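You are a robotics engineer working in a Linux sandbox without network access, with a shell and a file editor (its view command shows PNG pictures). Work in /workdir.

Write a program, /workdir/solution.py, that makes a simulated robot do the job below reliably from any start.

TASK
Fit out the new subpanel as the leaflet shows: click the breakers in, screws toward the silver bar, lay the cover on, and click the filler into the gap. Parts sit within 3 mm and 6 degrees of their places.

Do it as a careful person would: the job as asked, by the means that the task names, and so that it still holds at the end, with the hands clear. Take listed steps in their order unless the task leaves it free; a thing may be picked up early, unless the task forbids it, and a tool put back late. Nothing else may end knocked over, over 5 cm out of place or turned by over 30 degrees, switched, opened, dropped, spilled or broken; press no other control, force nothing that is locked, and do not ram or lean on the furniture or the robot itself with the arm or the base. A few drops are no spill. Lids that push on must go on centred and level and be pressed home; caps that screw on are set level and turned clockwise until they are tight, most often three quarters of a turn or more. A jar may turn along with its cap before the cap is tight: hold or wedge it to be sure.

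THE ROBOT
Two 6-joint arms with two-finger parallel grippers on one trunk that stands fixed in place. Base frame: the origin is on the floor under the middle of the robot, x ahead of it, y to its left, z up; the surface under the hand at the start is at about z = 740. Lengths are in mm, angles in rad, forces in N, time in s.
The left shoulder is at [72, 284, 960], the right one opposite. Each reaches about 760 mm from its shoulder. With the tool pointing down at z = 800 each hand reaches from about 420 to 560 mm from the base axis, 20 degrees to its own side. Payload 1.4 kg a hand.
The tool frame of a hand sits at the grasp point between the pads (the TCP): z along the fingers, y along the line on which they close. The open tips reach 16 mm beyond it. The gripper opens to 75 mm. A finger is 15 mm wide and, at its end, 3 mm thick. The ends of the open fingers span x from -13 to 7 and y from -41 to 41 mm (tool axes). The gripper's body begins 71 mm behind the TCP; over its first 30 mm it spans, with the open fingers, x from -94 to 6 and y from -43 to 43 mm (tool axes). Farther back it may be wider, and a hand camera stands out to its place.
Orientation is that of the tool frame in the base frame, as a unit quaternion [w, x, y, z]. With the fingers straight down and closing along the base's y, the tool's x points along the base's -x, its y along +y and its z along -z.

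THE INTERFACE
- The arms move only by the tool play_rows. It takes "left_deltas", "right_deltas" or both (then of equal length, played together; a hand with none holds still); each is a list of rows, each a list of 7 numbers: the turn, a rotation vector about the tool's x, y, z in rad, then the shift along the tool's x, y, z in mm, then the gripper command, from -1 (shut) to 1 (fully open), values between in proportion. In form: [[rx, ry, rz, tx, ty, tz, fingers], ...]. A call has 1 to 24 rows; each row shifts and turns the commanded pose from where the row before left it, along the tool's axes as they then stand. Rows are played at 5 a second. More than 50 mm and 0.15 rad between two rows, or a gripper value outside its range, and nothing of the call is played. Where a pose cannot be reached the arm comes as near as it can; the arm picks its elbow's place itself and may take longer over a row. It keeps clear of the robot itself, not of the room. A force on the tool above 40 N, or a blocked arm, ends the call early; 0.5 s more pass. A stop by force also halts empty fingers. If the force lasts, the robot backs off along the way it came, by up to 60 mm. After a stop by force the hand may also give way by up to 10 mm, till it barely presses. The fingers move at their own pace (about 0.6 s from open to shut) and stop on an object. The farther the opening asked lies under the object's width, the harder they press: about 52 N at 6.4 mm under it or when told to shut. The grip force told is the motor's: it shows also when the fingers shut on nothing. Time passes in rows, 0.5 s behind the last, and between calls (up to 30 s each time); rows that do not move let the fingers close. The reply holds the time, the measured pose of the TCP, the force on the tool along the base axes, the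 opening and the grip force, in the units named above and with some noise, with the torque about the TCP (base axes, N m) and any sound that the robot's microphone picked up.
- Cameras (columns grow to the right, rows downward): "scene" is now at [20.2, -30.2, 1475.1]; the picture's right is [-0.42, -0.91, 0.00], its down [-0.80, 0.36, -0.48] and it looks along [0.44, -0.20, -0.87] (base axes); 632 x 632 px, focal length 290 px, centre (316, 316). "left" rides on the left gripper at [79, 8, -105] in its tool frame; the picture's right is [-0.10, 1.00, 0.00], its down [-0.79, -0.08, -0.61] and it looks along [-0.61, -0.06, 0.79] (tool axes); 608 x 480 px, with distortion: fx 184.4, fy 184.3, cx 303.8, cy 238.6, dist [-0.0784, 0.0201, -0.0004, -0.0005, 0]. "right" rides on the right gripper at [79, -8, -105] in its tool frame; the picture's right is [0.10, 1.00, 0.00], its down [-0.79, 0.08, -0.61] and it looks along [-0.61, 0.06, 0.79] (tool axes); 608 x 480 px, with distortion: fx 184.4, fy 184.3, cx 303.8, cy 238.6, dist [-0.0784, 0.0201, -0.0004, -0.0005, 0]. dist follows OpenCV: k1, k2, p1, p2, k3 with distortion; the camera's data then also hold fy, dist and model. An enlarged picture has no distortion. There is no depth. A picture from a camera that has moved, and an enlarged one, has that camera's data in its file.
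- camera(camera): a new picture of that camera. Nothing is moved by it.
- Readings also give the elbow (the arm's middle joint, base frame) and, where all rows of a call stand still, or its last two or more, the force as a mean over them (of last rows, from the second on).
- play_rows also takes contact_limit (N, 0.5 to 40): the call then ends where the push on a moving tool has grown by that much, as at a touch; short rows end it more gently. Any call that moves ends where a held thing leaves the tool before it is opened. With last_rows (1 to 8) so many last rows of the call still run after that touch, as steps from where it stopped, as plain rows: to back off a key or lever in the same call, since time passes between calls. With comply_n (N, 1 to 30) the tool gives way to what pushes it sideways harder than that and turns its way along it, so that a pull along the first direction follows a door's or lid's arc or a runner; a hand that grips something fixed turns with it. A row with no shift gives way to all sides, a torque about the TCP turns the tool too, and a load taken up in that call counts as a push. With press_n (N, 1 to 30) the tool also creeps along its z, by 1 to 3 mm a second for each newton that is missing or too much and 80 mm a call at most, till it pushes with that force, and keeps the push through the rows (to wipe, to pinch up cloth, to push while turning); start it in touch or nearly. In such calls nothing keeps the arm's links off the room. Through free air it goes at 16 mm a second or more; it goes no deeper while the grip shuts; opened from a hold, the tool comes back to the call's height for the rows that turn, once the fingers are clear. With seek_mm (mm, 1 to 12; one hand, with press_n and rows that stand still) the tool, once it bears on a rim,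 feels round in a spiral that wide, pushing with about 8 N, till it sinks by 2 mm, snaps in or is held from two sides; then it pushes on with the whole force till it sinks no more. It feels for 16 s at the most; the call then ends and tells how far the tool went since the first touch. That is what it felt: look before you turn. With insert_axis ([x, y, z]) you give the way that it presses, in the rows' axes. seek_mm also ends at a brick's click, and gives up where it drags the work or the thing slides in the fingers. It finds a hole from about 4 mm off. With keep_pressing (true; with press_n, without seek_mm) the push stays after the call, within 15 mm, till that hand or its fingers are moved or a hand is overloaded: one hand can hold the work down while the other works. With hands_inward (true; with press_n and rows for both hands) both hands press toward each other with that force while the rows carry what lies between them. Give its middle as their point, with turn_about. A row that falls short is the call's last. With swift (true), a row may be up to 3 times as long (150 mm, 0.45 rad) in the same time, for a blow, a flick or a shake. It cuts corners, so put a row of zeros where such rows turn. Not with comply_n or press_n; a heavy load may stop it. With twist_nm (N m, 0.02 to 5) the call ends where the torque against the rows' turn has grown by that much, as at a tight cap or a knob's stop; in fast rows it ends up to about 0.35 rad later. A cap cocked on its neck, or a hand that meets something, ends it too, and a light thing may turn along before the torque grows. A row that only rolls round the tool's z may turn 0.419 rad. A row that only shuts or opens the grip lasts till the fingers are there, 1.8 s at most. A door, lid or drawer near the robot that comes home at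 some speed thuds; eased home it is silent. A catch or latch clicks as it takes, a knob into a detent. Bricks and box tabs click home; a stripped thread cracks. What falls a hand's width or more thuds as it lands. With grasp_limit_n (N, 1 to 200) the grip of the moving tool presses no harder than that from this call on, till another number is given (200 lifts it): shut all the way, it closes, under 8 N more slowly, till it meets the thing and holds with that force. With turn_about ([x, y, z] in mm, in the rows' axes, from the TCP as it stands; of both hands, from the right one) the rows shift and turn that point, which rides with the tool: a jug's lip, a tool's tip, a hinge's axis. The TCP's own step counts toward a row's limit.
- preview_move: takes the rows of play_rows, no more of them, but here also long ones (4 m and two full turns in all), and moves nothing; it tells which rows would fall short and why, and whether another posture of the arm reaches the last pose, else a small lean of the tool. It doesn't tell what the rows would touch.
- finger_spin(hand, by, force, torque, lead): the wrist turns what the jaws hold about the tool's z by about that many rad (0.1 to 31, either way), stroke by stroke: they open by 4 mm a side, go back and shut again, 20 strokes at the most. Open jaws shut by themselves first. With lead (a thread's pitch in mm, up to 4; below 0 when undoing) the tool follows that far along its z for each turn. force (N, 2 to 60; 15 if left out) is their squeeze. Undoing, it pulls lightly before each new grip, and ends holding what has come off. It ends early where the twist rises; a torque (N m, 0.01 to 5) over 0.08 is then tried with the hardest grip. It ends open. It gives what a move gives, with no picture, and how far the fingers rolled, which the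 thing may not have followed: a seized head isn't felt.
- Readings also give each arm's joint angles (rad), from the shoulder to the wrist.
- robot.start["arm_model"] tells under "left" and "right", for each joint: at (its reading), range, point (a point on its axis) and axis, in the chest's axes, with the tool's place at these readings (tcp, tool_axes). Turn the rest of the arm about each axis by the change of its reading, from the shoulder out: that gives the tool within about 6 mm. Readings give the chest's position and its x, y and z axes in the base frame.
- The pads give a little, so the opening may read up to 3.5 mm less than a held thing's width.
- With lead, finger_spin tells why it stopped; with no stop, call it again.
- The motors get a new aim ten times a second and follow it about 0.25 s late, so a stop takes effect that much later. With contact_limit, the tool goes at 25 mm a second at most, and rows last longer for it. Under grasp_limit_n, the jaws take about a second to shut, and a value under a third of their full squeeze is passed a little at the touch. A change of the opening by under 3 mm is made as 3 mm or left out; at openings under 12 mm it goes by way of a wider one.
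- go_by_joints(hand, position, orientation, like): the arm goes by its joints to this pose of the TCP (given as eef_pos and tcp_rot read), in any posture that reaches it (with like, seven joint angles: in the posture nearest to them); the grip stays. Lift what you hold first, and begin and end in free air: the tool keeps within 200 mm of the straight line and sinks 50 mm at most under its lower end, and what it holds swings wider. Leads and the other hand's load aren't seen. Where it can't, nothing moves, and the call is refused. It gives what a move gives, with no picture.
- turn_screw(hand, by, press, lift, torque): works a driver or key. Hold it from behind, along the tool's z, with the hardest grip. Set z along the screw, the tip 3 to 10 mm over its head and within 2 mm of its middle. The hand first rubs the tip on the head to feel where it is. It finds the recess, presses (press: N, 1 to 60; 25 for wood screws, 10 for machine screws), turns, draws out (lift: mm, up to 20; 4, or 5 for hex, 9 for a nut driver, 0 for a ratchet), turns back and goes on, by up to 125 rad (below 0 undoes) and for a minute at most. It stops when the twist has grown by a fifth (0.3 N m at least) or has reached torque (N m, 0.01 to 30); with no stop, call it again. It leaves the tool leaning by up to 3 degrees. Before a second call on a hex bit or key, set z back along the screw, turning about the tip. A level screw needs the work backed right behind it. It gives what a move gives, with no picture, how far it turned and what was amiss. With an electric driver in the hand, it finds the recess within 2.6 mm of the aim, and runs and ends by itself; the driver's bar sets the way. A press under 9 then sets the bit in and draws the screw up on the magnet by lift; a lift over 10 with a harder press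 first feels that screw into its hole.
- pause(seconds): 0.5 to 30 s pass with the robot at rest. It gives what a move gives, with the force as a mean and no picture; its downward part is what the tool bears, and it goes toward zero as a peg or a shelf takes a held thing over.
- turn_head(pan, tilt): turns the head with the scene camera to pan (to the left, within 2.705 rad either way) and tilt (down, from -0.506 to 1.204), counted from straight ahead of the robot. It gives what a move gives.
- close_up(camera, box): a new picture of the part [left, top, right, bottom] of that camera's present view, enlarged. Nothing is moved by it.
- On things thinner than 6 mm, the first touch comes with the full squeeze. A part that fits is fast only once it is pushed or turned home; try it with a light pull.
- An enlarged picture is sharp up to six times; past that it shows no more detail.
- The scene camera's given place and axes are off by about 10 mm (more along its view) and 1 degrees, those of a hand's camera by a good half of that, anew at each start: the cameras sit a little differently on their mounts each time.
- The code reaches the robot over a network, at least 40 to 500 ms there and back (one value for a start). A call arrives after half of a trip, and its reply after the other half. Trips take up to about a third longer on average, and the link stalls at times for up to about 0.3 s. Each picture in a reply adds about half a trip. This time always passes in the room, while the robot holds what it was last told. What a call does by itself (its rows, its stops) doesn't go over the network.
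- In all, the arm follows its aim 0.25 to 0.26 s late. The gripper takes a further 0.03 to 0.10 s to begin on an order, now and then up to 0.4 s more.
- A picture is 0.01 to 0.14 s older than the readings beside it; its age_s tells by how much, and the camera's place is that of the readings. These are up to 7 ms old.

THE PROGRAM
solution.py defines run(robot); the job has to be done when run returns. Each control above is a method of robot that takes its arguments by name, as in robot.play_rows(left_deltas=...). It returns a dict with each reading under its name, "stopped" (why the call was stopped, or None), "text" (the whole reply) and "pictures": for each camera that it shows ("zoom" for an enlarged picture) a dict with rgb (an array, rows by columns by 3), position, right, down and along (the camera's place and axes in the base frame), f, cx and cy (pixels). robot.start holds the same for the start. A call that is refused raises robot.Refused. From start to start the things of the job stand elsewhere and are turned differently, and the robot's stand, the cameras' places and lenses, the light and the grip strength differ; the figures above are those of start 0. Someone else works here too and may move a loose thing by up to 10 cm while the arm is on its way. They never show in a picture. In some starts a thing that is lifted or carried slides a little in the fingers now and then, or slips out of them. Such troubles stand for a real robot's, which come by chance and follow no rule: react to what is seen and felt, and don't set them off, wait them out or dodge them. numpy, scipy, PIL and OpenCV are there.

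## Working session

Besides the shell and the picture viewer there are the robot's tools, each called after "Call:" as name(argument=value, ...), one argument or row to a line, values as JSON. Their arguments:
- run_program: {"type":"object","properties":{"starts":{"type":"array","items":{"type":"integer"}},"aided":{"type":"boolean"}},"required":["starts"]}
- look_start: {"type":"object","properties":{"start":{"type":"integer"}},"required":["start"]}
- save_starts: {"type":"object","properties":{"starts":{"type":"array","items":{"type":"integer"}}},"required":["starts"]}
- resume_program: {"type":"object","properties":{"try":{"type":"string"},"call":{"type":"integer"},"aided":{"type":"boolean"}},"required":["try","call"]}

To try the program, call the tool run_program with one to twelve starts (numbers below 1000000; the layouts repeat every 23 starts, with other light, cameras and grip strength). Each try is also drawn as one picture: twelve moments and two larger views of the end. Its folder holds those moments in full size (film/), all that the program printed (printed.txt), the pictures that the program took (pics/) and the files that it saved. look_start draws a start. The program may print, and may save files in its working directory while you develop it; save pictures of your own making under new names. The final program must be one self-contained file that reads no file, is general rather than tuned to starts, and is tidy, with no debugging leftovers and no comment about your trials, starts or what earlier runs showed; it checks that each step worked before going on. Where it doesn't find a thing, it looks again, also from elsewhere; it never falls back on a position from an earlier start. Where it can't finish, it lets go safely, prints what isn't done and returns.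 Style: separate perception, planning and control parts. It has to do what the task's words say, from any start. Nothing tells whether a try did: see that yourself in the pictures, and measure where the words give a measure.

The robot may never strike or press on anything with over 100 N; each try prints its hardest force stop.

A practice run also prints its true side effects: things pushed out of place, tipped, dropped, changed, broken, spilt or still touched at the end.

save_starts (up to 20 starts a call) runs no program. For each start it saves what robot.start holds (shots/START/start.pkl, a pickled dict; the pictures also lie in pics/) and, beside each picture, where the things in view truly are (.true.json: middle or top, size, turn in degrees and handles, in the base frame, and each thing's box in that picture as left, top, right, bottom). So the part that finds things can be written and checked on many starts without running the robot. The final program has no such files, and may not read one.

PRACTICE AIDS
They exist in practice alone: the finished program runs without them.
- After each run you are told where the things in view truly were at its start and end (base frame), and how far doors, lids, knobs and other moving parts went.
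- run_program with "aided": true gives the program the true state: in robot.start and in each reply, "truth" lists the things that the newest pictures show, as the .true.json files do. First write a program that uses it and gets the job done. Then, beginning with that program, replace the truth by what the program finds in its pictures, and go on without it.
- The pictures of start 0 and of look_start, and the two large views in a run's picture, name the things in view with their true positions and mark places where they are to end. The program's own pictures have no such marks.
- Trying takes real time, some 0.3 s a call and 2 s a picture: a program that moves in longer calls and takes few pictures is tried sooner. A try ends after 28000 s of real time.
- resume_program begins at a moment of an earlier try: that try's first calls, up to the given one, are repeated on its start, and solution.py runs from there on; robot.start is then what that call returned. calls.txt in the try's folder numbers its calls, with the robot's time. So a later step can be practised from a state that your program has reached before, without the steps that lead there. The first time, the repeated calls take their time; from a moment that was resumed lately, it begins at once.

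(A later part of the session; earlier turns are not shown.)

```bash
cd /workdir; cat src/n_skills.py
```

```text
# ======================================================================================
# Control: what the hands do. Each skill ends in free air, also when it fails.
# ======================================================================================

class Hands:
    def __init__(self, link, site, eyes):
        self.link, self.site, self.eyes, self.arms = link, site, eyes, site.arms
        self.rng, self.parked = np.random.default_rng(0), set()

    def holder(self):
        return next((arm for arm in self.arms if arm.load is not None), None)

    def travel(self, arm, goal, onward=()):
        """Go round everything to a pose, and straight on from there."""
        spheres = hand_spheres(max(arm.opening, arm.read("finger_gap")))
        if arm.load is not None:
            body = filled(arm.load.shape)
            spheres = np.concatenate([spheres, np.column_stack([apply(arm.hold, body[:, :3]), body[:, 3]])])
        self.parked.discard(arm)
        for _ in range(3):
            path = find_path(arm, self.site.obstacles(), spheres, goal, self.rng)
            if path is None:
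                break
            for k in range(0, len(path), 12):
                arm.follow(path[k:k + 12])
            if gap(arm.pose(), goal)[0] < 20:
                arm.settle(goal, 2.5, 1.5, 2)
                return arm.follow(onward, 12)
        raise Setback(f"no free way for the {arm.side} hand")

    def park(self, arm, swing=80.0):
        R = rot_z(swing if arm.side == "left" else -swing)
        self.travel(arm, pose(R @ DOWN, arm.kin.base * [1, 1, 0] + R @ [240, 0, 1000]))
        self.parked.add(arm)

    def make_way(self, arm):
        for other in self.arms:
            if other is not arm and other not in self.parked:
                self.park(other)

    def hover(self, arm, T, height):
        """Go to as high over a pose as the arm gets, up to a height."""
        poses = np.array([raised(T, h) for h in np.linspace(height, 0, 7)])
        _, reach, turn, _ = arm.solve(poses)
        self.make_way(arm)
        self.travel(arm, poses[np.argmax((reach > 3) & (turn > 0.04))])

    def view(self, arm, point):
        """Go to where the hand's camera has a point of the table in sight, clear of the fingers."""
        turns = [rot_z(heading(point - arm.kin.base)) @ rot_y(-tilt) @ DOWN for tilt in range(0, 61, 10)]
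        poses = np.array([pose(R, point - R @ (arm.mount[:3, 3] + distance * unit([-0.15, 0, 1])))
                          for distance in range(320, 900, 60) for R in turns])
        _, reach, turn, _ = arm.solve(poses)
        good = (reach > 10) & (turn > 0.25) & (self.site.obstacles().room(poses, hand_spheres(OPEN), cap=60) > 50)
        if not good.any():
            raise Setback(f"the {arm.side} hand gets no view of the table")
        arm.opening = OPEN
        self.hover(arm, poses[good.argmax()], 0)

    def find(self, arm, thing, view=None):
        view = self.eyes.look(arm, thing, view)
        if view is None:
            if thing is not self.site.panel and thing is not self.site.cover:
                thing.lose(thing.middle)
            raise Setback(f"the {thing.kind} is not where it was")
        return view

    def find_load(self, arm, view=None):
        if self.eyes.look_in_hand(arm, view) is None:
            arm.still(3)
            if self.eyes.look_in_hand(arm, None, 4.0) is None:
                raise Setback(f"cannot make out how the {arm.load.kind} sits in the hand")

    def calibrate(self, arm):
        """Learn the camera's place on the hand and the arm's errors, by looking at the panel."""
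        found = False
        for offset in ([-80, 60, 0], [40, -60, 0]):
            self.view(arm, self.site.panel.middle + offset)
            found = found or calibrate_mount(arm)
            self.find(arm, self.site.panel)

    def pick(self, arm, part, grasp):
        """Pick a part up, unless a closer look shows that the grasp does not suit."""
        tool = lambda back=0.0: backed(part.T @ grasp.T, back)
        arm.opening, planned = grasp.opening, part.T
        suits = lambda: gap(planned, part.T)[1] < 45 and workable(arm, self.site.obstacles(part), tool(), arm.opening)
        self.hover(arm, tool(BACK_OFF), 50)
        part.loosen(5, 4)
        self.find(arm, part)
        if not suits():
            return
        self.travel(arm, tool(BACK_OFF), [tool(16)])
        try:
            self.find(arm, part)
            if not suits():
                return arm.follow([backed(arm.pose(), BACK_OFF)], 12)
            arm.settle(tool(16), 1.0, 1.0)
            arm.follow([tool()], 6)
            arm.settle(tool())
            arm.set_opening(0)
            if not -4.5 < arm.read("finger_gap") - grasp.width < 1.5:
                raise Setback(f"the fingers missed the {part.kind}")
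        except Setback:
            self.let_go(arm, grasp)
            raise
        arm.load, arm.grasp, arm.hold, part.anchor = part, grasp, inv(grasp.T), None
        arm.shift(25 * EZ, 8)
        self.find_load(arm)

    def let_go(self, arm, grasp):
        arm.load = None
        arm.set_opening(grasp.opening)
        arm.follow([backed(arm.pose(), BACK_OFF)], 10)

    def set_down(self, arm, place):
        part, tool = arm.load, lambda: place @ inv(arm.hold)
        self.hover(arm, raised(tool(), 25), 0)
        self.find_load(arm)
        arm.follow([raised(tool(), 10)], 8)
        arm.settle(raised(tool(), 10), 1.5, 1.0)
        if arm.feel_down(tool(), 4, 12) > 9:
            arm.shift(30 * EZ)
            raise Setback(f"something is under the {part.kind}")
        arm.bear(1.5)
        reached = arm.pose() @ arm.hold
        self.let_go(arm, arm.grasp)
        part.put(shifted(place, (reached - place)[:3, 3] * [1, 1, 0]), 5, 4)
        self.find(arm, part)

    def push(self, thing, arm, tools, expected):
        """Slide a thing with the shut fingers, along tool poses that were planned for where it seemed to be."""
        planned = thing.T
        arm.opening = 0.0
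        self.hover(arm, tools[0], 30)
        thing.loosen(4, 3)
        self.find(arm, thing)
        self.travel(arm, thing.T @ inv(planned) @ tools[0])
        self.find(arm, thing)
        above, start, *way = thing.T @ inv(planned) @ np.array(tools)
        expected = thing.T @ inv(planned) @ expected
        arm.follow([raised(start, 22)], 8)
        arm.settle(raised(start, 22), 1.0, 1.0)
        try:
            if arm.feel_down(start, 10) > 4:
                raise Setback(f"the fingers do not get beside the {thing.kind}")
            for part in np.array_split(way, -(-len(way) // 3)):
                arm.follow(part, 8)
            arm.settle(way[-1], 2.0, 2.0)
            arm.bear(0)
            arm.bear(0)
            arm.shift(5 * unit((start - way[-1])[:3, 3]))
        finally:
            arm.shift(45 * EZ)
        thing.put(expected, 14, 10)
        self.find(arm, thing)

    def sight(self, arm, seat):
        """Find the panel round a seat, and the load, in one picture."""
        corners = arm.load.shape.corners
        points = np.concatenate([apply(self.site.panel.T @ seat, corners), apply(arm.pose() @ arm.hold, corners)])
        self.find_load(arm, self.find(arm, self.site.panel, self.eyes.shoot(arm, points, 40)))

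    def lower_into(self, arm, seat, stages, beyond=0.0):
        """Bring the load down by stages of (offset along the row, height), with a look at each. Gives the height left."""
        panel = self.site.panel
        tool = lambda aside, height: panel.T @ shifted(seat, [aside, 0, height]) @ inv(arm.hold)
        self.hover(arm, tool(*stages[0]), 0)
        panel.loosen(3, 2)
        self.find(arm, panel)
        self.find_load(arm)
        for (_, height), (aside, lower) in zip(stages, stages[1:]):
            arm.settle(tool(aside, height), 0.5, 0.3)
            left = arm.feel_down(tool(aside, lower), *((0, 0) if lower else (height, beyond)))
            if left > 3.5 or not lower:
                return left + lower
            arm.settle(tool(aside, lower), 1.0, 0.5, 1)
            self.sight(arm, seat)

    def press_home(self, arm):
        """Push the load down till it clicks, then take the push away. Gives whether it is fast."""
        clicks = self.link.clicks
        for force in [*np.arange(6, 37, 2.5), 36, 36]:
            if self.link.clicks > clicks:
                break
            arm.bear(force)
        arm.bear(0)
        arm.bear(0)
        return self.link.clicks > clicks or self.resists_pull(arm)

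    def resists_pull(self, arm):
        height = arm.pose()[2, 3]
        for _ in range(4):
            arm.bear(-7)
            if arm.pose()[2, 3] > height + 4:
                return False
        arm.bear(0)
        return True

    def install(self, arm, seat, stages, clicks):
        """Put the load in its seat and let go of it there."""
        part, panel = arm.load, self.site.panel
        height = lambda: (inv(panel.T @ seat) @ arm.pose() @ arm.hold)[2, 3]
        for _ in range(3):
            before = self.link.clicks
            try:
                left = self.lower_into(arm, seat, stages, 0 if clicks else 6)
                arm.bear(1.5)
                if self.link.clicks > before or (left < 8 and self.press_home(arm) if clicks else left < 3):
                    self.site.attach(part, seat)
                    return self.let_go(arm, arm.grasp)
            finally:
                if arm.load is not None and height() < stages[0][1] - 5:
                    arm.shift((stages[0][1] - height()) * EZ, 8)
        raise Setback(f"the {part.kind} does not go into its seat")
```

```bash
cd /workdir; cat src/o_job.py; cat src/m_site.py
```

```text
# ======================================================================================
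# The job
# ======================================================================================

class GiveUp(Exception):
    """A step has failed too often."""


class Job:
    def __init__(self, robot):
        self.link, belief = Link(robot), Belief()
        self.head, self.arms = Head(self.link, belief), [Arm(self.link, belief, side) for side in ("left", "right")]
        self.site = Site(belief, self.arms)
        self.eyes = Eyes(belief, self.site.things)
        self.hands = Hands(self.link, self.site, self.eyes)
        self.stale, self.home, self.slots = True, None, None

    def missing(self):
        held = [arm.load for arm in self.arms]
        return [t for t in self.site.things if t.anchor is None and t not in held]

    def look_near(self, point):
        """Search round a point of the table with a hand's camera."""
        point = np.r_[point[:2], TABLE]
        arm = min((a for a in self.arms if a.load is None), key=lambda a: np.linalg.norm(point - a.kin.base))
        self.hands.view(arm, point)
        Survey.of_spot(self.eyes, arm, point).find_small(self.missing())

    def look_round(self):
        """Take the hands out of the way and find out where everything is."""
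        site = self.site
        for arm in self.arms:
            if arm not in self.hands.parked:
                self.hands.park(arm)
        survey = Survey.of_table(self.eyes, self.head, self.arms)
        for thing in site.placed():
            thing.loosen(4, 3)
            if not survey.confirm(thing):
                thing.lose(thing.middle)
        if site.leaflet in self.missing():
            survey.find_leaflet(site.leaflet)
        for thing in (site.panel, site.cover):
            if thing in self.missing():
                survey.find_large(thing)
        if {site.leaflet, site.panel, site.cover} & {*self.missing()}:
            raise Setback("not found: " + ", ".join(t.kind for t in self.missing()))
        for thing in self.missing():
            if thing.anchor is None and thing.lost_near is not None:
                self.look_near(thing.lost_near)
        for thing in site.placed():
            survey.erase(thing.corners)
        survey.find_small(self.missing())
        self.stale = False

    def attempt(self, step, *arguments):
        for _ in range(6):
            try:
                if self.stale:
                    self.look_round()
                return step(*arguments)
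            except Setback as setback:
                print("Setback:", setback)
                self.stale = True
        raise GiveUp

    def prepare(self):
        for arm in self.arms:
            self.hands.calibrate(arm)
        self.site.mark_spots()
        self.home = self.site.panel.T

    def shove(self, thing, wish):
        blocks, bite, length = thing.shape.blocks, 14, {"cover": 90, "filler": 30}.get(thing.kind, 50)
        if thing is self.site.panel:
            blocks, bite, length = blocks[:4], 16, 130
        plan = plan_push(self.arms, thing, faces_of(thing, blocks, bite), self.site.obstacles(thing), wish, length)
        if plan is not None:
            self.hands.push(thing, *plan)
        return plan is not None

    def fetch(self, parts, seat=None, keep_free=()):
        """Get one of some like parts into a hold that suits a seat, or else just to another place."""
        site, hands, router = self.site, self.hands, self.site.router(parts[0])
        for _ in range(14):
            goal = np.zeros(len(router.holds))
            if seat is not None:
                goal = router.costs_at(site.panel.T @ seat, site.obstacles(), 80 if isinstance(parts[0], Breaker) else 55)
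            arm = hands.holder()
            if arm is not None:
                start = np.array([0 if hold == (arm, arm.grasp) else np.inf for hold in router.holds])
                direct = seat is not None and workable(arm, site.obstacles(), site.panel.T @ seat @ inv(arm.hold), arm.grasp.width + 6)
                obstacles = site.obstacles(more=keep_free)
                steps = (router.route(start, goal, obstacles, 0 if direct else 1)[1]
                         or router.route(start, np.zeros(len(goal)), obstacles, 1)[1])
                if not steps:
                    raise Setback(f"no place to set the {arm.load.kind} down")
                if steps[0][1] is None:
                    return arm
                hands.set_down(arm, steps[0][1])
                if seat is None:
                    return None
                continue
            routes = [router.route(router.costs_at(p.T, site.obstacles(p)), goal, site.obstacles(p, more=keep_free), int(seat is None))
                      for p in parts]
            best = int(np.argmin([cost for cost, _ in routes]))
            if routes[best][1]:
                arm, grasp = router.holds[routes[best][1][0][0]]
                hands.pick(arm, parts[best], grasp)
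                continue
            wishes = {p: site.toward_hands(p, site.obstacles(p)) for p in parts}
            if not any(self.shove(p, wishes[p]) for p in sorted(parts, key=lambda p: wishes[p](p.T[None])[0])):
                break
        raise Setback(f"cannot get a good hold of the {parts[0].kind}")

    def move_panel(self, goal):
        site = self.site
        for _ in range(12):
            if gap(goal, site.panel.T)[0] < 18:
                break
            lane, things = site.in_the_way(goal)
            arm = self.hands.holder()
            if arm is not None or things:
                self.fetch([things[0] if arm is None else arm.load], None, lane)
            elif not self.shove(site.panel, site.toward_pose(goal)):
                break

    def fit_breaker(self, slot):
        seat, filled = breaker_seat(slot), self.site.filled
        arm = self.fetch(self.site.loose(LEAFLET[slot]), seat)
        away = sum(np.sign(slot - other) for other in filled if abs(other - slot) < 1.6)
        self.hands.install(arm, seat, [(4 * away, 85), (4 * away, 42), (2.5 * away, 16), (1.2 * away, 0)], True)
        filled.append(slot)

    def lay_cover(self):
        arm = self.fetch([self.site.cover], COVER_SEAT)
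        self.hands.install(arm, COVER_SEAT, [(0, 55), (0, 36), (0, 17), (0, 0)], False)

    def fit_filler(self):
        arm = self.fetch([self.site.filler], FILLER_SEAT)
        self.hands.install(arm, FILLER_SEAT, [(0, 50), (0, 22), (0, 11), (0, 0)], True)

    def run(self):
        if self.home is None:
            self.attempt(self.prepare)
            self.attempt(self.move_panel, self.site.handy_panel_pose())
            self.slots = self.site.slot_order()
        for slot in self.slots:
            if slot not in self.site.filled:
                self.attempt(self.fit_breaker, slot)
        if self.site.cover in self.site.things:
            self.attempt(self.lay_cover)
        self.attempt(self.fit_filler)
        for arm in self.arms:
            self.hands.park(arm)


def run(robot):
    Job(robot).run()
# ======================================================================================
# Planning: the things on the table, and what to do with them next
# ======================================================================================

SHELF = Block((-200, 160), sym(420), (0, 900))
WALL = Block((950, 1100), sym(1500), (0, 2000))
COVER_SEAT = pose(None, [0, 0, 61.0])
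FILLER_SEAT = pose(None, [slot_x(GAP_SLOT), SLOT_LINE + 0.25, 74.3])


def breaker_seat(slot):
    return pose(None, [slot_x(slot), SLOT_LINE, SLOT_FLOOR])


class Site:
    """The things of the job. A part that is in its seat becomes a piece of the panel."""

    def __init__(self, belief, arms):
        self.arms = arms
        self.leaflet, self.panel = Thing(belief, "leaflet", leaflet_shape()), Thing(belief, "panel", panel_shape())
        self.cover, self.filler = Thing(belief, "cover", cover_shape()), Thing(belief, "filler", filler_shape())
        single, double = breaker_shape(12.6), breaker_shape(25.2)
        self.breakers = [Breaker(belief, kind, double if kind == "double" else single) for kind in LEAFLET.values()]
        self.things = [self.leaflet, self.panel, self.cover, self.filler, *self.breakers]
        self.filled, self.routers, self.spots = [], {}, None

    def placed(self):
        return [t for t in self.things if t.anchor is not None]

    def loose(self, kind=None):
        return [b for b in self.breakers if b in self.things and kind in (None, b.kind)]

    def attach(self, part, seat):
        self.things.remove(part)
        self.panel.shape = self.panel.shape.joined(part.shape, seat)

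    def obstacles(self, *but, more=()):
        blocks = [b.moved(T) for t, T in ((t, t.T) for t in self.placed() if t not in but) for b in t.shape.blocks]
        return Obstacles([*blocks, *more, SHELF, WALL])

    def mark_spots(self):
        """Spots for setting things down: in easy reach, and between things that stand on the table."""
        y = np.concatenate([t.corners[:, 1] for t in self.placed()])
        grid = np.array(list(itertools.product(range(270, 586, 45), np.arange(y.min() + 60, y.max() - 80, 45))))
        reach = np.min([np.linalg.norm(grid - arm.kin.base[:2], axis=1) for arm in self.arms], 0)
        self.spots = grid[reach < 540]

    def router(self, part):
        if part.shape not in self.routers:
            rests = [np.eye(3), rot_y(90), rot_y(-90)] if isinstance(part, Breaker) else [np.eye(3)]
            grasps = {"cover": cover_grasps, "filler": filler_grasps}.get(part.kind, breaker_grasps)(part.shape)
            self.routers[part.shape] = Router(self.arms, part.shape, grasps, rests, self.spots)
        return self.routers[part.shape]

    def seats(self):
        """Each part that is still to go in, with its seat, and the slot of a breaker."""
        slots = [(self.loose(kind)[0], breaker_seat(s), s) for s, kind in LEAFLET.items() if s not in self.filled]
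        rest = [(self.cover, COVER_SEAT, None), (self.filler, FILLER_SEAT, None)]
        return slots + [entry for entry in rest if entry[0] in self.things]

    def handy_panel_pose(self):
        """Where the panel should stand so that every seat is in easy reach."""
        steps = np.array([(x, y, 0) for x in range(0, -161, -20) for y in (0, -30, 30)])
        places = shifted(np.tile(self.panel.T, (len(steps), 1, 1)), steps)
        worst = np.zeros(len(places))
        for part, seat, _ in self.seats():
            costs = [strain(arm, places @ seat @ grasp.T, 80) + grasp.penalty + 2 * (1 + grasp.T[2, 2])
                     for arm, grasp in self.router(part).holds if grasp.T[2, 2] < -0.8]
            worst = np.maximum(worst, np.minimum(np.min(costs, 0), 5))
        distance = np.linalg.norm(steps, axis=1)
        return places[np.argmin(worst + 0.004 * distance + 0.3 * (distance > 0))]

    def slot_order(self):
        """The slots from one end of the row to the other, whichever way leaves the hands more room."""
        def cost(order):
            total, before = 0.0, []
            for slot in order:
                part, T = self.loose(LEAFLET[slot])[0], self.panel.T @ breaker_seat(slot)
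                obstacles = self.obstacles(*self.loose(), more=before)
                total += min(self.router(part).costs_at(T, obstacles, 80).min(), 9)
                before = before + [b.moved(T) for b in part.shape.blocks]
            return total
        return min(sorted(LEAFLET), sorted(LEAFLET, reverse=True), key=cost)

    def in_the_way(self, goal):
        """The lane that the panel sweeps on its way to a goal, and the loose things in it."""
        X, Y = np.abs(self.panel.shape.corners).max(0)[:2] + 12
        lane = [Block(sym(X), sym(Y), (0, 60), frame=blend(self.panel.T, goal, t)) for t in (0.25, 0.5, 0.75, 1)]
        things = [t for t in self.placed() if t not in (self.panel, self.leaflet)]
        body = filled(self.panel.shape, 10)
        way = np.array([blend(self.panel.T, goal, t) for t in np.linspace(0, 1, 9)])
        rooms = [Obstacles([b.moved(t.T) for b in t.shape.blocks]).room(way, body, table=False) for t in things]
        return lane, [t for t, room in zip(things, rooms) if room.min() < min(room[0] - 1, 14)]

    def toward_hands(self, part, obstacles):
        """A wish for a thing to lie nearer to an arm, and in the open."""
        radius = np.linalg.norm(np.ptp(part.corners, axis=0)[:2]) / 2.8
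        arm = min(self.arms, key=lambda a: np.linalg.norm((part.middle - a.kin.base)[:2]))
        low, high = self.spots.min(0), self.spots.max(0)

        def wish(poses):
            middles = (poses @ np.r_[part.shape.middle, 1])[:, :2]
            reach = np.linalg.norm(middles - arm.kin.base[:2], axis=1)
            room = obstacles.room(poses, np.array([[*part.shape.middle, radius]]), cap=70, table=False)
            outside = np.linalg.norm(middles - np.clip(middles, low, high + [300, 0]), axis=1)
            return np.abs(reach - np.clip(reach, 330, 430)) + 0.5 * (70 - room) + outside
        return wish

    def toward_pose(self, goal):
        def wish(poses):
            turn = np.linalg.norm(poses[:, :3, 0] - goal[:3, 0], axis=1)
            return np.linalg.norm(poses[:, :3, 3] - goal[:3, 3], axis=1) + 120 * turn
        return wish
```

```bash
cd /workdir; cat src/a_geom.py src/b_kin.py src/d_parts.py src/e_hand.py src/e2_colour.py src/f_belief.py
```

```text
import itertools

import cv2
import numpy as np
from scipy.optimize import linear_sum_assignment
from scipy.spatial.transform import Rotation

# ======================================================================================
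# Geometry
# ======================================================================================

EX, EY, EZ = np.eye(3)


def unit(v):
    v = np.asarray(v, float)
    return v / np.maximum(np.linalg.norm(v, axis=-1, keepdims=True), 1e-12)


def rot(vector):
    return Rotation.from_rotvec(vector).as_matrix()


def rotvec(matrix):
    return Rotation.from_matrix(matrix).as_rotvec()


def rot_x(degrees):
    return rot(np.radians(degrees) * EX)


def rot_y(degrees):
    return rot(np.radians(degrees) * EY)


def rot_z(degrees):
    return rot(np.radians(degrees) * EZ)


def pose(R=None, p=None):
    T = np.eye(4)
    if R is not None:
        T[:3, :3] = R
    if p is not None:
        T[:3, 3] = p
    return T


HALF_TURN = pose(rot_z(180))
DOWN = rot_y(180)


def inv(T):
    return pose(T[:3, :3].T, -T[:3, :3].T @ T[:3, 3])


def apply(T, points):
    return np.asarray(points, float) @ T[:3, :3].T + T[:3, 3]


def shifted(T, step):
    """A pose, or a stack of them, moved without turning."""
    moved = np.array(T, float)
    moved[..., :3, 3] += step
    return moved


def raised(T, height):
    return shifted(T, height * EZ)


def gap(A, B):
    """Distance (mm) and angle (degrees) between two poses."""
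    return (np.linalg.norm(A[:3, 3] - B[:3, 3]),
            np.degrees(np.linalg.norm(rotvec(A[:3, :3].T @ B[:3, :3]))))


def blend(A, B, t):
    turn = rotvec(A[:3, :3].T @ B[:3, :3])
    return pose(A[:3, :3] @ rot(turn * t), A[:3, 3] + t * (B[:3, 3] - A[:3, 3]))


def wrap(angle):
    return (angle + np.pi) % (2 * np.pi) - np.pi


def nudged(T, twist, pivot):
    """T shifted by twist[:3] and turned by twist[3:] about the pivot, both in the outer frame."""
    R = rot(twist[3:])
    return pose(R, pivot + twist[:3] - R @ pivot) @ T


def spun(T, pivot, degrees):
    """T turned about the vertical through a point given in its own frame."""
    return nudged(T, np.r_[0, 0, 0, 0, 0, np.radians(degrees)], apply(T, pivot))


def heading(v):
    return np.degrees(np.arctan2(v[1], v[0]))


def twist_between(A, B, pivot):
    """The twist about the pivot that takes pose A to pose B."""
    R = B[:3, :3] @ A[:3, :3].T
    return np.concatenate([B[:3, 3] - pivot - R @ (A[:3, 3] - pivot), rotvec(R)])


def transport(lever):
    """The matrix that restates a twist about a point that lies one lever further."""
    M = np.eye(6)
    M[:3, 3:] = np.cross(np.eye(3), lever).T
    return M
# ======================================================================================
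# Kinematics
# ======================================================================================

def signed_angle(a, b, axis):
    return np.arctan2(np.sum(np.cross(a, b) * axis, -1), np.sum(a * b, -1))


class Kinematics:
    """One arm: a base yaw, three parallel pitch joints, a wrist yaw and a roll."""

    JOINTS = [0, 1, 3, 4, 5, 6]

    def __init__(self, model, chest):
        pick = lambda key: np.array(model[key], float)[self.JOINTS]
        self.q0, self.limits = pick("at"), pick("range")
        self.points = pick("point") + chest
        self.axes = unit(pick("axis"))
        u, _, vt = np.linalg.svd(np.array(model["tool_axes"], float).T)
        self.tool0 = pose(u @ vt, np.array(model["tcp"]) + chest)
        base, shoulder, elbow, wrist, yaw, roll = self.points
        self.base = base
        normal = self.axes[1]
        radial = np.cross(normal, EZ)
        centre = roll + self.axes[5] * ((yaw - roll) @ self.axes[5])
        self.centre_in_tool = apply(inv(self.tool0), centre)
        flat = lambda v: np.array([v @ radial, v[2]])
        slope = lambda v: np.arctan2(-v[1], v[0])
        self.shoulder = np.array([(shoulder - base) @ radial, shoulder[2]])
        links = [flat(elbow - shoulder), flat(wrist - elbow), flat(centre - wrist)]
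        self.lengths = [np.linalg.norm(v) for v in links]
        self.reference = np.zeros(6)
        self.signs = np.ones(6)
        stem = unit(centre - wrist)
        self.signs[0] = self.axes[0][2]
        self.signs[4] = np.sign(self.axes[4] @ np.cross(stem, normal))
        self.signs[5] = np.sign(self.axes[5] @ self.tool0[:3, 2])
        self.reference = self.inverse(self.tool0[None], raw=True)[0][0]

    def frames(self, q):
        """Motion of each link away from the model's own posture, for a stack of postures."""
        turns = (np.asarray(q) - self.q0)[..., None] * self.axes
        steps = np.tile(np.eye(4), turns.shape[:-1] + (1, 1))
        steps[..., :3, :3] = rot(turns.reshape(-1, 3)).reshape(turns.shape + (3,))
        steps[..., :3, 3] = self.points - np.einsum("...kij,kj->...ki", steps[..., :3, :3], self.points)
        for k in range(1, 6):
            steps[..., k, :, :] = steps[..., k - 1, :, :] @ steps[..., k, :, :]
        return steps

    def forward(self, q):
        return self.frames(q)[..., -1, :, :] @ self.tool0

    def jacobian(self, q):
        """Shift of the tool (3 rows) and its turn (3 rows) for each joint."""
        frames = self.frames(q)
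        axes = np.einsum("kij,kj->ki", frames[:, :3, :3], self.axes)
        points = np.einsum("kij,kj->ki", frames[:, :3, :3], self.points) + frames[:, :3, 3]
        return np.concatenate([np.cross(axes, (frames[-1] @ self.tool0)[:3, 3] - points), axes], 1).T

    def inverse(self, poses, raw=False):
        """Elbow-up joint angles, spare reach (mm) and skeleton for a stack of poses."""
        R, p = poses[:, :3, :3], poses[:, :3, 3]
        centre = p + R @ self.centre_in_tool
        away = centre - self.base
        azimuth = np.arctan2(away[:, 1], away[:, 0])
        radial = np.stack([np.cos(azimuth), np.sin(azimuth), 0 * azimuth], -1)
        normal = np.cross(EZ, radial)
        along = R[:, :, 2]
        sideways = np.sum(along * normal, -1)
        stem = unit(along - sideways[:, None] * normal)
        wrist = centre - self.lengths[2] * stem
        r = np.sum((wrist - self.base) * radial, -1) - self.shoulder[0]
        h = wrist[:, 2] - self.shoulder[1]
        a, b = self.lengths[:2]
        span = np.hypot(r, h)
        d = np.clip(span, abs(a - b) + 1, a + b - 1e-6)
        upper = np.arctan2(-h, r) - np.arccos((a * a + d * d - b * b) / (2 * a * d))
        bend = np.pi - np.arccos((a * a + b * b - d * d) / (2 * a * b))
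        pitch = np.arctan2(-stem[:, 2], np.sum(stem * radial, -1))
        hinge = np.cross(stem, normal)
        angles = np.stack([azimuth, upper, bend, wrap(pitch - upper - bend),
                           np.arcsin(np.clip(sideways, -1, 1)),
                           signed_angle(-hinge, R[:, :, 0], along)], -1)
        if raw:
            return angles, None
        change = angles - self.reference
        q = self.q0 + self.signs * change
        q[:, 5] = wrap(q[:, 5])
        shoulder = self.base + radial * self.shoulder[0]
        shoulder[:, 2] = self.shoulder[1]
        elbow = shoulder + a * (radial * np.cos(upper)[:, None] - EZ * np.sin(upper)[:, None])
        return q, a + b - span, np.stack([shoulder, elbow, wrist, centre], 1)

    def spare_turn(self, q):
        """Least distance (rad) of any joint from its stop."""
        return np.minimum(q - self.limits[:, 0], self.limits[:, 1] - q).min(-1)
# ======================================================================================
# The parts of the job, each in its own frame (z up from its base)
# ======================================================================================

TABLE = 740.0
PITCH = 25.4
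SLOT_FLOOR, SLOT_LINE = 17.0, 15.0
LEAFLET = {1.5: "double", 3: "twenty", 4: "fifteen", 5: "ground fault", 6: "twenty",
           8: "fifteen", 9: "fifteen", 10: "twenty"}
GAP_SLOT = 7


def sym(half):
    return (-half, half)


def slot_x(number):
    return (number - 5.5) * PITCH


def resting(shape, R, spot=(0, 0)):
    """The pose in which a shape, turned by R, rests on the table with its middle over a spot."""
    middle, lowest = R @ shape.middle, (shape.corners @ R.T)[:, 2].min()
    return pose(R, [spot[0] - middle[0], spot[1] - middle[1], TABLE - lowest])


def panel_shape():
    """x runs from slot 1 to slot 10, y from the silver bar to the copper bar."""
    X, Y, H, wall = 152.9, 100.3, 69.0, 1.5
    blocks = [Block(sym(X), (-Y, wall - Y), (0, H)), Block(sym(X), (Y - wall, Y), (0, H)),
              Block((-X, wall - X), sym(Y), (0, H)), Block((X - wall, X), sym(Y), (0, H)),
              Block(sym(X), sym(Y), (0, 2), trust=0),
              Block(sym(132), (-28, 56), (2, SLOT_FLOOR), trust=0),
              Block(sym(131), (-30, -25.9), (2, 27), trust=0), Block(sym(131), (55.8, 60), (2, 27), trust=0),
              Block(sym(100.2), (-76.1, -64.1), (2, 15.2), trust=0.7)]
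    blocks += [Block((x - 10.9, x + 10.9), (62.3, 85.9), (2, 27.2), trust=0.7) for x in (-40, 40)]
    marks = patch(sym(125.2), (32.8, 51.1), SLOT_FLOOR + 0.1, tint=(3, 1, 0))
    for number in range(1, 11):
        x = slot_x(number)
        marks += patch((x - 10.8, x + 10.8), (-14.1, 16), SLOT_FLOOR + 0.1, tint=(1, 1, 1))
        blocks.append(Block((x - 0.5, x + 0.5), (34.7, 49.2), (SLOT_FLOOR, 28.8), trust=0.6))
    return Shape(blocks, marks, 5.0)


def breaker_shape(half):
    """x across the poles, y from the screw end to the notched end."""
    blocks = [Block(sym(half), sym(38), (0, 52), bevel=(0.2, 1.2, 0.2)),
              Block(sym(half), sym(21), (52, 64), bevel=(0.4, 1.2, 0.2)),
              Block(sym(half - 6), (-7.4, 1.4), (64, 75), bevel=0.4)]
    marks = []
    for x in ([0] if half < 20 else sym(PITCH / 2)):
        marks += patch((x - 4.5, x + 4.5), -38.05, (29, 39), side=-1)
    return Shape(blocks, marks, 3.0)


def cover_shape():
    """Laid out like the panel beneath it."""
    X, near, far, wall, plate, top = 131.4, -8.9, 39.4, 1.5, 9.5, 21.3
    blocks = [Block(sym(157), (-105, near + wall), (0, plate)), Block(sym(157), (far - wall, 105), (0, plate)),
              Block((-157, wall - X), sym(105), (0, plate)), Block((X - wall, 157), sym(105), (0, plate)),
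              Block(sym(X), (near, near + wall), (plate, top)), Block(sym(X), (far - wall, far), (plate, top)),
              Block((-X, wall - X), (near, far), (plate, top)), Block((X - wall, X), (near, far), (plate, top))]
    return Shape(blocks, patch(sym(86), (-89, -21), plate + 0.1, tint=(1, 0.6, -1.5), trust=1.5), 5.0)


def filler_shape():
    return Shape([Block(sym(12.2), sym(21.2), (0, 8), trust=0.6), Block(sym(12.5), sym(25), (8, 10)),
                  Block(sym(6), sym(12.8), (10, 20), bevel=1.0)], spacing=2.0)


def leaflet_shape():
    """The sheet lies in the plane z = 0, with its stand behind it."""
    return Shape([Block(sym(212), (0, 300), (-100, 0), trust=0)], patch(sym(212), (0, 300), 0.1, tint=(1, 1, 1)), 6.0)


def finger_outline(opening):
    """The fingers' outline as the hand's own camera sees it, in the tool frame."""
    line = np.array([(-45.6, 2.13, -34.76), (-16.27, 0.15, -2.26), (-5.81, -0.08, 8.32), (-1.94, -0.08, 11.88),
                     (7.59, 0.04, 12.31), (7.96, 2.83, 13.19), (8.03, 7.83, -14.9), (8.3, 14.47, -31.33),
                     (7.74, 20.87, -45.55)]) + [0, opening / 2, 0]
    facing = np.array([0.6, 0, -0.8])
    marks = [(a * flip, b * flip, facing, 1.0, np.zeros(3))
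             for flip in ([1, 1, 1], [1, -1, 1]) for a, b in zip(line, line[1:])]
    return Shape([Block(sym(1), sym(1), (500, 501), trust=0)], marks, 1.5)
# ======================================================================================
# The hand and the arm as spheres, for clearance
# ======================================================================================

OPEN = 75.0
TIP = 15.0
PAD = np.array([3.0, 0.0, TIP - 5])


def finger_back(z):
    """Where a finger's slanted edge lies along the tool's x."""
    return np.interp(z, (-52, -35, -2, 8, 14), (-92, -52, -18, -7, -3))


def finger_spheres():
    """x, y beyond the pad, z and radius of the spheres that fill one finger."""
    spheres = []
    for z in (13.5, 10.5, 7, 3, -2, -8, -15, -23, -32, -42, -52):
        radius = np.interp(z, (-52, -32, -15, 13.5), (13, 8, 4.5, 1.5))
        back = finger_back(z)
        count = int(np.ceil((8 - back - 2 * radius) / (1.6 * radius + 1))) + 1
        spheres += [(x, radius, z, radius) for x in np.linspace(back + radius, 8 - radius, count)]
    return np.array(spheres)


FINGER = finger_spheres()
HAND_BODY = np.array([(x, y, -78, 13) for x in (-83, -57, -31, -5) for y in (-32, 0, 32)]
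                     + [(-44, 0, -105, 33), (-80, 0, -100, 17), (-44, 0, -135, 35), (-44, 0, -178, 58)]
                     + [(x, 0, -112, 10) for x in (0, 20, 40, 60)] + [(86, 0, -111, 25)], float)
SIGHT_LINE = np.linspace([64, 0, -80, 9], [19, 0, -13, 3], 8)


def hand_spheres(opening):
    finger = FINGER + [0, opening / 2, 0, 0]
    return np.concatenate([finger, finger * [1, -1, 1, 1], HAND_BODY])


def link_spheres(skeleton):
    """Spheres along upper arm and forearm for a stack of skeletons."""
    shoulder, elbow, wrist = (skeleton[:, k, None] for k in range(3))
    t = np.linspace(0, 1, 5)[:, None]
    centres = np.concatenate([shoulder + t[2:-1] * (elbow - shoulder), elbow + t * (wrist - elbow)], 1)
    return centres, np.array([55, 55, 62, 52, 48, 48, 52], float)


def hand_solids(opening):
    """Convex solids that hold the fingers and their rail, as planes in the tool frame."""
    finger = np.array([[0, -1, 0, 0.5], [1, 0, 0, 9], [0, 0, 1, 15], [0, 0, -1, 75],
                       [-0.62, 0, 0.78, 12.5], [0, 0.92, 0.39, 9]])
    finger[:, 3] += finger[:, 1] * opening / 2
    rail = Block((-100, 10), sym(max(45, opening / 2 + 30)), (-90, -58)).planes()
    return np.array([finger, finger * [1, -1, 1, 1], rail])
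# ======================================================================================
# Perception: colours
# ======================================================================================

# Redness and greenness of the toggle against the body, and the body's brightness against the table.
COLOURS = {"twenty": (0.9, -0.3, -0.1), "fifteen": (-0.6, 0.0, -0.7),
           "ground fault": (0.0, 0.0, 0.4), "double": (-0.1, 0.45, -0.75)}


def skin_pixels(view, shape, T, block, solids, step, inset):
    """Pixels spread over what is seen of one block of a shape."""
    points, normals = block.skin(step, inset)
    eye = apply(inv(T), view.T[:3, 3])
    seen = (np.sum(normals * unit(eye - points), 1) > 0.15) & ~blocked(points + 0.2 * normals, eye, shape.solids)
    if len(solids):
        seen &= ~blocked(apply(T, points), view.T[:3, 3], solids)
    pixels = view.project(apply(T, points[seen]))
    return pixels[view.inside(pixels)]


def body_tones(view, shape, T, solids):
    """The tone of a part's first block, and that of the table round it."""
    pixels = skin_pixels(view, shape, T, shape.blocks[0], solids, 4, 2)
    radius = 0.7 * np.linalg.norm(np.ptp(shape.corners, axis=0))
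    ring = np.array([rot_z(a) @ [radius, 0, 0] for a in range(0, 360, 12)]) + [*apply(T, shape.middle)[:2], TABLE]
    ground = np.median(view.sample(view.tone, view.project(ring)), 0)
    return (np.median(view.sample(view.tone, pixels), 0) if len(pixels) else ground), ground


def read_toggle(view, shape, T, solids):
    """The toggle's tone, and how much (-1 to 1) its place speaks for T against T reversed."""
    poses, toggle = [T, T @ HALF_TURN], shape.blocks[2]
    shared, own = [], []
    for mine, other in (poses, poses[::-1]):
        pixels = skin_pixels(view, shape, mine, toggle, solids, 1.2, 0.8)
        outline = cv2.convexHull(view.project(apply(other, toggle.corners())).astype(np.float32))
        both = np.array([cv2.pointPolygonTest(outline, p.tolist(), False) > 0 for p in pixels], bool)
        if min(both.sum(), (~both).sum()) < 3:
            return None, 0.0
        tones = view.sample(view.tone, pixels)
        shared.append(tones[both])
        own.append(tones[~both])
    tone = np.median(np.concatenate(shared), 0)
    as_is, reverse = (np.linalg.norm((t - tone) @ (np.eye(3) - 0.25), axis=1).mean() for t in own)
    return tone, (reverse - as_is) / (reverse + as_is + 0.15)


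def colour_misfits(view, shape, T, solids):
    """How badly a breaker's colours suit each kind."""
    body, ground = body_tones(view, shape, T, solids)
    toggle = read_toggle(view, shape, T, solids)[0]
    red, green, blue = np.full(3, np.nan) if toggle is None else toggle - body
    seen = np.array([red - blue, green - (red + blue) / 2, np.mean(body - ground)])
    return {kind: np.nansum(np.log1p(((seen - expected) / [0.3, 0.2, 0.25]) ** 2)) for kind, expected in COLOURS.items()}
# ======================================================================================
# Perception: what is believed about the places of things and the errors of the readings
# ======================================================================================

class Belief:
    """One Gaussian over all unknowns; each owner keeps the indices of its own."""

    def __init__(self):
        self.mean, self.cov = np.zeros(0), np.zeros((0, 0))

    def add(self, spreads, mean=0.0):
        part = np.arange(len(spreads)) + len(self.mean)
        self.mean, self.cov = np.pad(self.mean, (0, len(part))), np.pad(self.cov, (0, len(part)))
        self.fade(part, 0.0, spreads)
        self.mean[part] = mean
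        return part

    def fade(self, part, keep, spreads):
        """Keep only a share of what was known about some unknowns."""
        self.mean[part] *= keep
        self.cov[part] *= keep
        self.cov[:, part] *= keep
        self.cov[part, part] += (1 - keep ** 2) * np.square(spreads)

    def relation(self, sensor, thing, noise):
        """How the thing's pose as seen by the sensor depends on the unknowns, and its freedom."""
        H = np.zeros((6, len(self.mean)))
        H[:, sensor.part] = -sensor.errors(thing.middle)
        H[np.ix_([0, 1, 5], thing.part)] = np.eye(3)
        return H, np.linalg.cholesky(H @ self.cov @ H.T + np.diag(np.square(noise))).T

    def absorb(self, H, spread, step, information):
        """Take in a fit that was made with the freedom that relation gave."""
        gain = self.cov @ H.T @ np.linalg.inv(spread)
        self.mean += gain @ step
        self.cov -= gain @ (np.eye(6) - np.linalg.inv(information)) @ gain.T


class Thing:
    """Something that rests on the level. Its place is unknown until it is put."""

    def __init__(self, belief, kind, shape):
        self.belief, self.kind, self.shape = belief, kind, shape
        self.part, self.anchor, self.lost_near = belief.add(np.zeros(3)), None, None

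    def put(self, T, shift=20.0, turn=8.0):
        self.anchor, self.lost_near = T, None
        self.belief.fade(self.part, 0.0, [shift, shift, np.radians(turn)])

    def lose(self, near):
        self.anchor, self.lost_near = None, near

    def loosen(self, shift, turn):
        self.belief.cov[self.part, self.part] += np.square([shift, shift, np.radians(turn)])

    @property
    def T(self):
        x, y, yaw = self.belief.mean[self.part]
        return nudged(self.anchor, np.array([x, y, 0, 0, 0, yaw]), apply(self.anchor, self.shape.middle))

    @property
    def middle(self):
        return apply(self.T, self.shape.middle)

    @property
    def corners(self):
        return apply(self.T, self.shape.corners)

    def examine(self, view, solids):
        """Learn from a picture what its outline does not tell."""


class Breaker(Thing):
    """Its two ends look alike but for the toggle, which sits nearer to the screw."""

    def __init__(self, belief, kind, shape):
        super().__init__(belief, kind, shape)
        self.sureness = 0.0

    def reverse(self):
        self.anchor, self.sureness = self.anchor @ HALF_TURN, -self.sureness

    def examine(self, view, solids):
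        self.sureness += read_toggle(view, self.shape, self.T, solids)[1]
        if self.sureness < 0:
            self.reverse()
```

```bash
cd /workdir; cat src/h_eyes.py src/k_survey.py
```

```text
# ======================================================================================
# Perception: keeping track of things
# ======================================================================================

RESTING = np.r_[0.3, 0.3, 0.4, np.radians([0.3, 0.3, 0.3])]
NO_SOLIDS = np.zeros((0, 6, 4))


def zoom_box(lens, local, least):
    """The part of a picture that holds some points given in the camera's frame."""
    size = np.array([lens.width, lens.height], float)
    pixels = np.clip(lens.pixels(local[local[:, 2] > 0.35 * np.linalg.norm(local, axis=1)]), 0, size)
    if not len(pixels):
        return None
    share = np.clip((np.ptp(pixels, axis=0) / size).max(), least, 0.9)
    middle = np.clip((pixels.min(0) + pixels.max(0)) / 2, share * size / 2, (1 - share / 2) * size)
    return [*(middle - share * size / 2), *(middle + share * size / 2)]


def padded(points, margin):
    return (points[:, None] + margin * np.concatenate([np.eye(3), -np.eye(3)])).reshape(-1, 3)


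def calibrate_mount(arm):
    """Find the camera's true place on the hand from the outline of the fingers."""
    view = arm.snapshot([204, 170, 404, 328])
    view.T, outline = arm.mount_told, finger_outline(arm.read("finger_gap"))
    depths = [pose(None, view.T[:3, 2] * d) for d in range(-18, 19, 3)]
    fit = max((fit_shape(view, outline, T, freedom(6, 0.4), (8, 4, 3), pivot=view.T[:3, 3], prior=np.eye(4))
               for _, T in EdgeMaps(view, 3).best_shifts(outline, depths, 80)[:4]), key=lambda f: f.score)
    if fit.score > 0.6:
        arm.mount = inv(fit.T) @ arm.mount_told
    return fit.score > 0.6


class Eyes:
    """Keeps the belief about the things in step with what the cameras see."""

    def __init__(self, belief, things):
        self.belief, self.things = belief, things
        self.rng = np.random.default_rng(0)

    def screens(self, sensor, view, but):
        """Solids that may hide a thing from a camera."""
        solids = [sensor.screens(view, but)]
        for thing in self.things:
            if thing is not but and thing.anchor is not None:
                solids.append(moved_solids(thing.shape.solids, thing.T, 1.0))
        return np.concatenate(solids)

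    def shoot(self, arm, points, margin):
        camera = arm.pose() @ arm.mount
        return arm.snapshot(zoom_box(arm.lens, apply(inv(camera), padded(points, margin)), 0.25))

    def doubt(self, sensor, thing):
        return np.linalg.norm(self.belief.relation(sensor, thing, RESTING)[1][:, :3], 2)

    def best_fit(self, view, shape, T, spread, pivot, solids, slides=()):
        """The best fit within the spread round a pose; slides are tried along a shape that repeats in x."""
        refine = lambda start, reaches: fit_shape(view, shape, start, spread, reaches, solids, pivot, T)
        span = 3.5 * np.linalg.norm(spread[:, :3], 2) * view.f[0] / np.linalg.norm(pivot - view.T[:3, 3])
        starts = [T]
        if span > 8:
            trials = [T] + [nudged(T, x @ spread, pivot) for x in self.rng.normal(size=(24, 6))]
            starts += [found for _, found in EdgeMaps(view, 3).best_shifts(shape, trials, min(span, 150), solids)[:3]]
        fit = max((refine(start, (8, 4, 3)) for start in starts), key=lambda f: f.merit)
        if len(slides) and fit.score:
            poses = [shifted(fit.T, fit.T[:3, 0] * d) for d in slides]
            best = poses[Edges(view, shape, fit.T, 0, solids).ratings(poses).argmax()]
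            fit = max(fit, refine(best, (3, 2)), key=lambda f: f.merit)
        return fit

    def look(self, sensor, thing, view=None):
        """Find a resting thing near where it is expected. Gives the picture, or None if it is not there."""
        if view is None:
            view = self.shoot(sensor, thing.corners, 20 + 2.5 * self.doubt(sensor, thing))
        H, spread = self.belief.relation(sensor, thing, RESTING)
        solids = self.screens(sensor, view, thing)
        slides = np.arange(-30, 30.1, 0.75) if thing.kind == "panel" else ()
        fit = self.best_fit(view, thing.shape, thing.T, spread, thing.middle, solids, slides)
        if fit.merit < 0.4:
            return None
        self.belief.absorb(H, spread, fit.step, fit.information)
        sensor.aim(view)
        thing.examine(view, self.screens(sensor, view, thing))
        return view

    def look_in_hand(self, arm, view=None, doubt=1.0):
        """Find how the load sits between the fingers."""
        shape = arm.load.shape
        if view is None:
            view = self.shoot(arm, apply(arm.pose() @ arm.hold, shape.corners), 15)
        spread = freedom((2 * doubt, 0.4, 2 * doubt), (1, 3 * doubt, 1), view.tool[:3, :3])
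        fit = self.best_fit(view, shape, view.tool @ arm.hold, spread, apply(view.tool, PAD),
                            self.screens(arm, view, arm.load))
        if fit.merit < 0.35:
            return None
        arm.hold = inv(view.tool) @ fit.T
        return view
# ======================================================================================
# Perception: searching the table
# ======================================================================================

def plan_view(tiles):
    """Enlarged pictures joined into one that looks straight down, a pixel to a millimetre of table."""
    eye, width, height = tiles[0].T[:3, 3], 1700, 950
    picture = {"f": eye[2] - TABLE, "cx": 700 - eye[1], "cy": 1100 - eye[0], "position": eye,
               "right": -EY, "down": -EX, "along": -EZ, "rgb": np.zeros((height, width, 3), np.uint8)}
    plan = View(picture)
    corners = np.array([[400, 300], [1200, 300], [1200, 800], [400, 800]], np.float32)
    total, weight = np.zeros((height, width, 3), np.float32), np.full((height, width), 1e-6, np.float32)
    for tile in tiles:
        warp = cv2.getPerspectiveTransform(tile.project(plan.on_plane(corners, TABLE)).astype(np.float32), corners)
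        ramp = lambda n: np.minimum(np.arange(n), np.arange(n)[::-1]).astype(np.float32) ** 2
        feather = cv2.warpPerspective(np.minimum.outer(ramp(tile.height), ramp(tile.width)), warp, (width, height))
        total += feather[..., None] * cv2.warpPerspective(tile.rgb, warp, (width, height), flags=cv2.INTER_CUBIC)
        weight += feather
    return View({**picture, "rgb": (total / weight[..., None]).astype(np.uint8)})


def distinct(points, distance):
    """Indices of the points that lie apart from all earlier ones."""
    kept = []
    for k, point in enumerate(points):
        if all(np.linalg.norm((point - points[j])[:2]) > distance for j in kept):
            kept.append(k)
    return kept


def cells(xs, ys):
    return list(itertools.product(xs, ys))


class Survey:
    """One search of a plan view. What is accounted for is erased, so that the rest stands out."""

    UPRIGHT, ON_SIDE, ON_END = np.eye(3), rot_y(90), rot_x(90)

    def __init__(self, eyes, sensor, picture, plan, small_cells, span):
        self.eyes, self.sensor, self.picture, self.view = eyes, sensor, picture, plan
        self.coarse, self.fine = EdgeMaps(plan, 5), EdgeMaps(plan, 3)
        self.small_cells, self.span = small_cells, span

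    @classmethod
    def of_table(cls, eyes, head, arms):
        plan = plan_view(head.tiles())
        head.aim(plan)
        survey = cls(eyes, head, plan, plan, cells((280, 490, 700), range(-800, 600, 200)), 120)
        for arm in arms:
            survey.erase(padded(apply(arm.pose(), hand_spheres(OPEN)[:, :3]), 45))
        return survey

    @classmethod
    def of_spot(cls, eyes, arm, point):
        picture, steps = eyes.shoot(arm, point[None], 190), np.array([-100, 0, 100])
        survey = cls(eyes, arm, picture, plan_view([picture]), cells(point[0] + steps, point[1] + steps), 60)
        for side in np.split(apply(picture.tool, hand_spheres(arm.read("finger_gap"))[:2 * len(FINGER), :3]), 2):
            survey.erase(padded(side, 8))
        for thing in eyes.things:
            if thing.anchor is not None:
                survey.erase(padded(thing.corners, 2))
        return survey

    def erase(self, points):
        self.coarse.erase(points)
        self.fine.erase(points)

    def screens(self):
        return self.eyes.screens(self.sensor, self.picture, None)

    def confirm(self, thing):
        """Whether a thing is where it is believed to be."""
        if self.eyes.look(self.sensor, thing, self.picture) is None:
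            return False
        self.erase(padded(thing.corners, 0 if isinstance(thing, Breaker) else 3))
        return True

    def sweep(self, maps, shape, rest, headings, centres, span):
        """Likely poses of a shape round some spots of the table, best first."""
        found = []
        for x, y in centres:
            poses = [shifted(spun(rest, shape.middle, h), [x, y, 0]) for h in headings]
            found += maps.best_shifts(shape, poses, span, None, EZ)[:5]
        poses = [T for _, T in sorted(found, key=lambda f: -f[0])]
        return [poses[k] for k in distinct([apply(T, shape.middle) for T in poses], 30)]

    def polish(self, shape, poses, span):
        """The best fit on the table near any of some poses."""
        solids = self.screens()
        fits = [fit_shape(self.view, shape, T, freedom((8, 8, 1.5), (0.5, 0.5, 5)), (7, 4, 3), solids)
                for _, T in self.fine.best_shifts(shape, poses, span, solids, EZ)[:2]]
        if not fits:
            return 0.0, poses[0]
        fit = max(fits, key=lambda f: f.score)
        turn = twist_between(poses[0], fit.T, np.zeros(3))
        level = spun(poses[0], shape.middle, heading(rot(turn[3:])[:, 0]))
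        return min(fit.score, 1.25 * fit.least), shifted(level, (apply(fit.T, shape.middle) - apply(level, shape.middle)) * [1, 1, 0])

    def find_large(self, thing):
        rest = pose(None, TABLE * EZ)
        poses = self.sweep(self.coarse, thing.shape, rest, range(0, 360, 6), cells((400, 680), range(-800, 600, 300)), 180)
        turns = [a + b for a in (0, -4, -2, 2, 4) for b in (0, 180)]
        fits = [self.polish(thing.shape, [spun(T, thing.shape.middle, a) for a in turns], 25) for T in poses[:4]]
        self.adopt(thing, max(fits, key=lambda f: f[0])[1])

    def find_leaflet(self, thing):
        rest = pose(rot_z(-90) @ rot_x(64), TABLE * EZ)
        poses = self.sweep(self.coarse, thing.shape, rest, range(-18, 19, 3), cells([750], range(-800, 600, 300)), 180)
        fits = [self.polish(thing.shape, [spun(T, thing.shape.middle, a) for a in (0, -2, 2)], 25) for T in poses[:4]]
        score, T = max(fits, key=lambda f: f[0])
        if score > 0.35:
            thing.put(T, 20, 3)
            self.erase(thing.corners)

    def adopt(self, thing, T):
        near = thing.lost_near
        thing.put(T, 20, 5)
        if not self.confirm(thing):
            thing.lose(near)

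    def small_fits(self, shapes, rests, limit):
        """For likely spots one after the other, the best score, shape and pose."""
        lists = [self.sweep(self.fine, shapes[0], resting(shapes[0], R), range(0, 360, 15), self.small_cells, self.span)
                 for R in rests[:2]]
        spots = [apply(T, shapes[0].middle) for rank in itertools.zip_longest(*lists) for T in rank if T is not None]
        for k in distinct(spots, 25)[:limit]:
            guesses = []
            for shape, R in itertools.product(shapes, rests):
                poses = [spun(resting(shape, R, spots[k]), shape.middle, h) for h in range(0, 360, 12)]
                guesses += [(score, shape, T) for score, T in self.fine.best_shifts(shape, poses, 36, None, EZ)[:1]]
            best = sorted(guesses, key=lambda g: -g[0])[:3]
            fits = [(*self.polish(shape, [spun(T @ end, shape.middle, a) for a in (0, -5, 5)], 9), shape)
                    for score, shape, T in best if score > 0.2 for end in (np.eye(4), HALF_TURN)]
            if fits:
                yield max(fits, key=lambda f: f[0])

    def find_breakers(self, breakers):
        """Find as many breakers as are missing and tell their kinds apart."""
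        shapes, found = sorted({b.shape for b in breakers}, key=lambda s: s.blocks[0].half[0]), []
        solids = self.screens()
        for score, T, shape in self.small_fits(shapes, (self.ON_SIDE, self.UPRIGHT, self.ON_END), 70):
            middle = apply(T, shape.middle)
            if score > 0.49 and all(np.linalg.norm(middle - apply(K, s.middle)) > 35 for K, s, _ in found):
                found.append((T, shape, colour_misfits(self.view, shape, T, solids)))
                self.erase(middle + 0.9 * (apply(T, shape.corners) - middle))
            if len(found) == len(breakers):
                break
        costs = np.array([[misfits[b.kind] + 9 * (shape is not b.shape) for b in breakers] for _, shape, misfits in found])
        for i, k in zip(*linear_sum_assignment(costs.reshape(len(found), len(breakers)))):
            T, breakers[k].sureness = found[i][0], 0.0
            self.adopt(breakers[k], resting(breakers[k].shape, T[:3, :3], apply(T, found[i][1].middle)))

    def find_filler(self, filler):
        solids, best = self.screens(), (0.5, None)
        for score, T, shape in self.small_fits([filler.shape], (self.UPRIGHT, self.ON_SIDE), 60):
            body, ground = body_tones(self.view, shape, T, solids)
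            if np.mean(body - ground) < -0.3 and score > best[0]:
                best = (score, T)
            if best[0] > 0.65:
                break
        if best[1] is not None:
            self.adopt(filler, best[1])

    def find_small(self, things):
        breakers = [t for t in things if isinstance(t, Breaker)]
        if breakers:
            self.find_breakers(breakers)
        for thing in things:
            if thing.kind == "filler":
                self.find_filler(thing)
```

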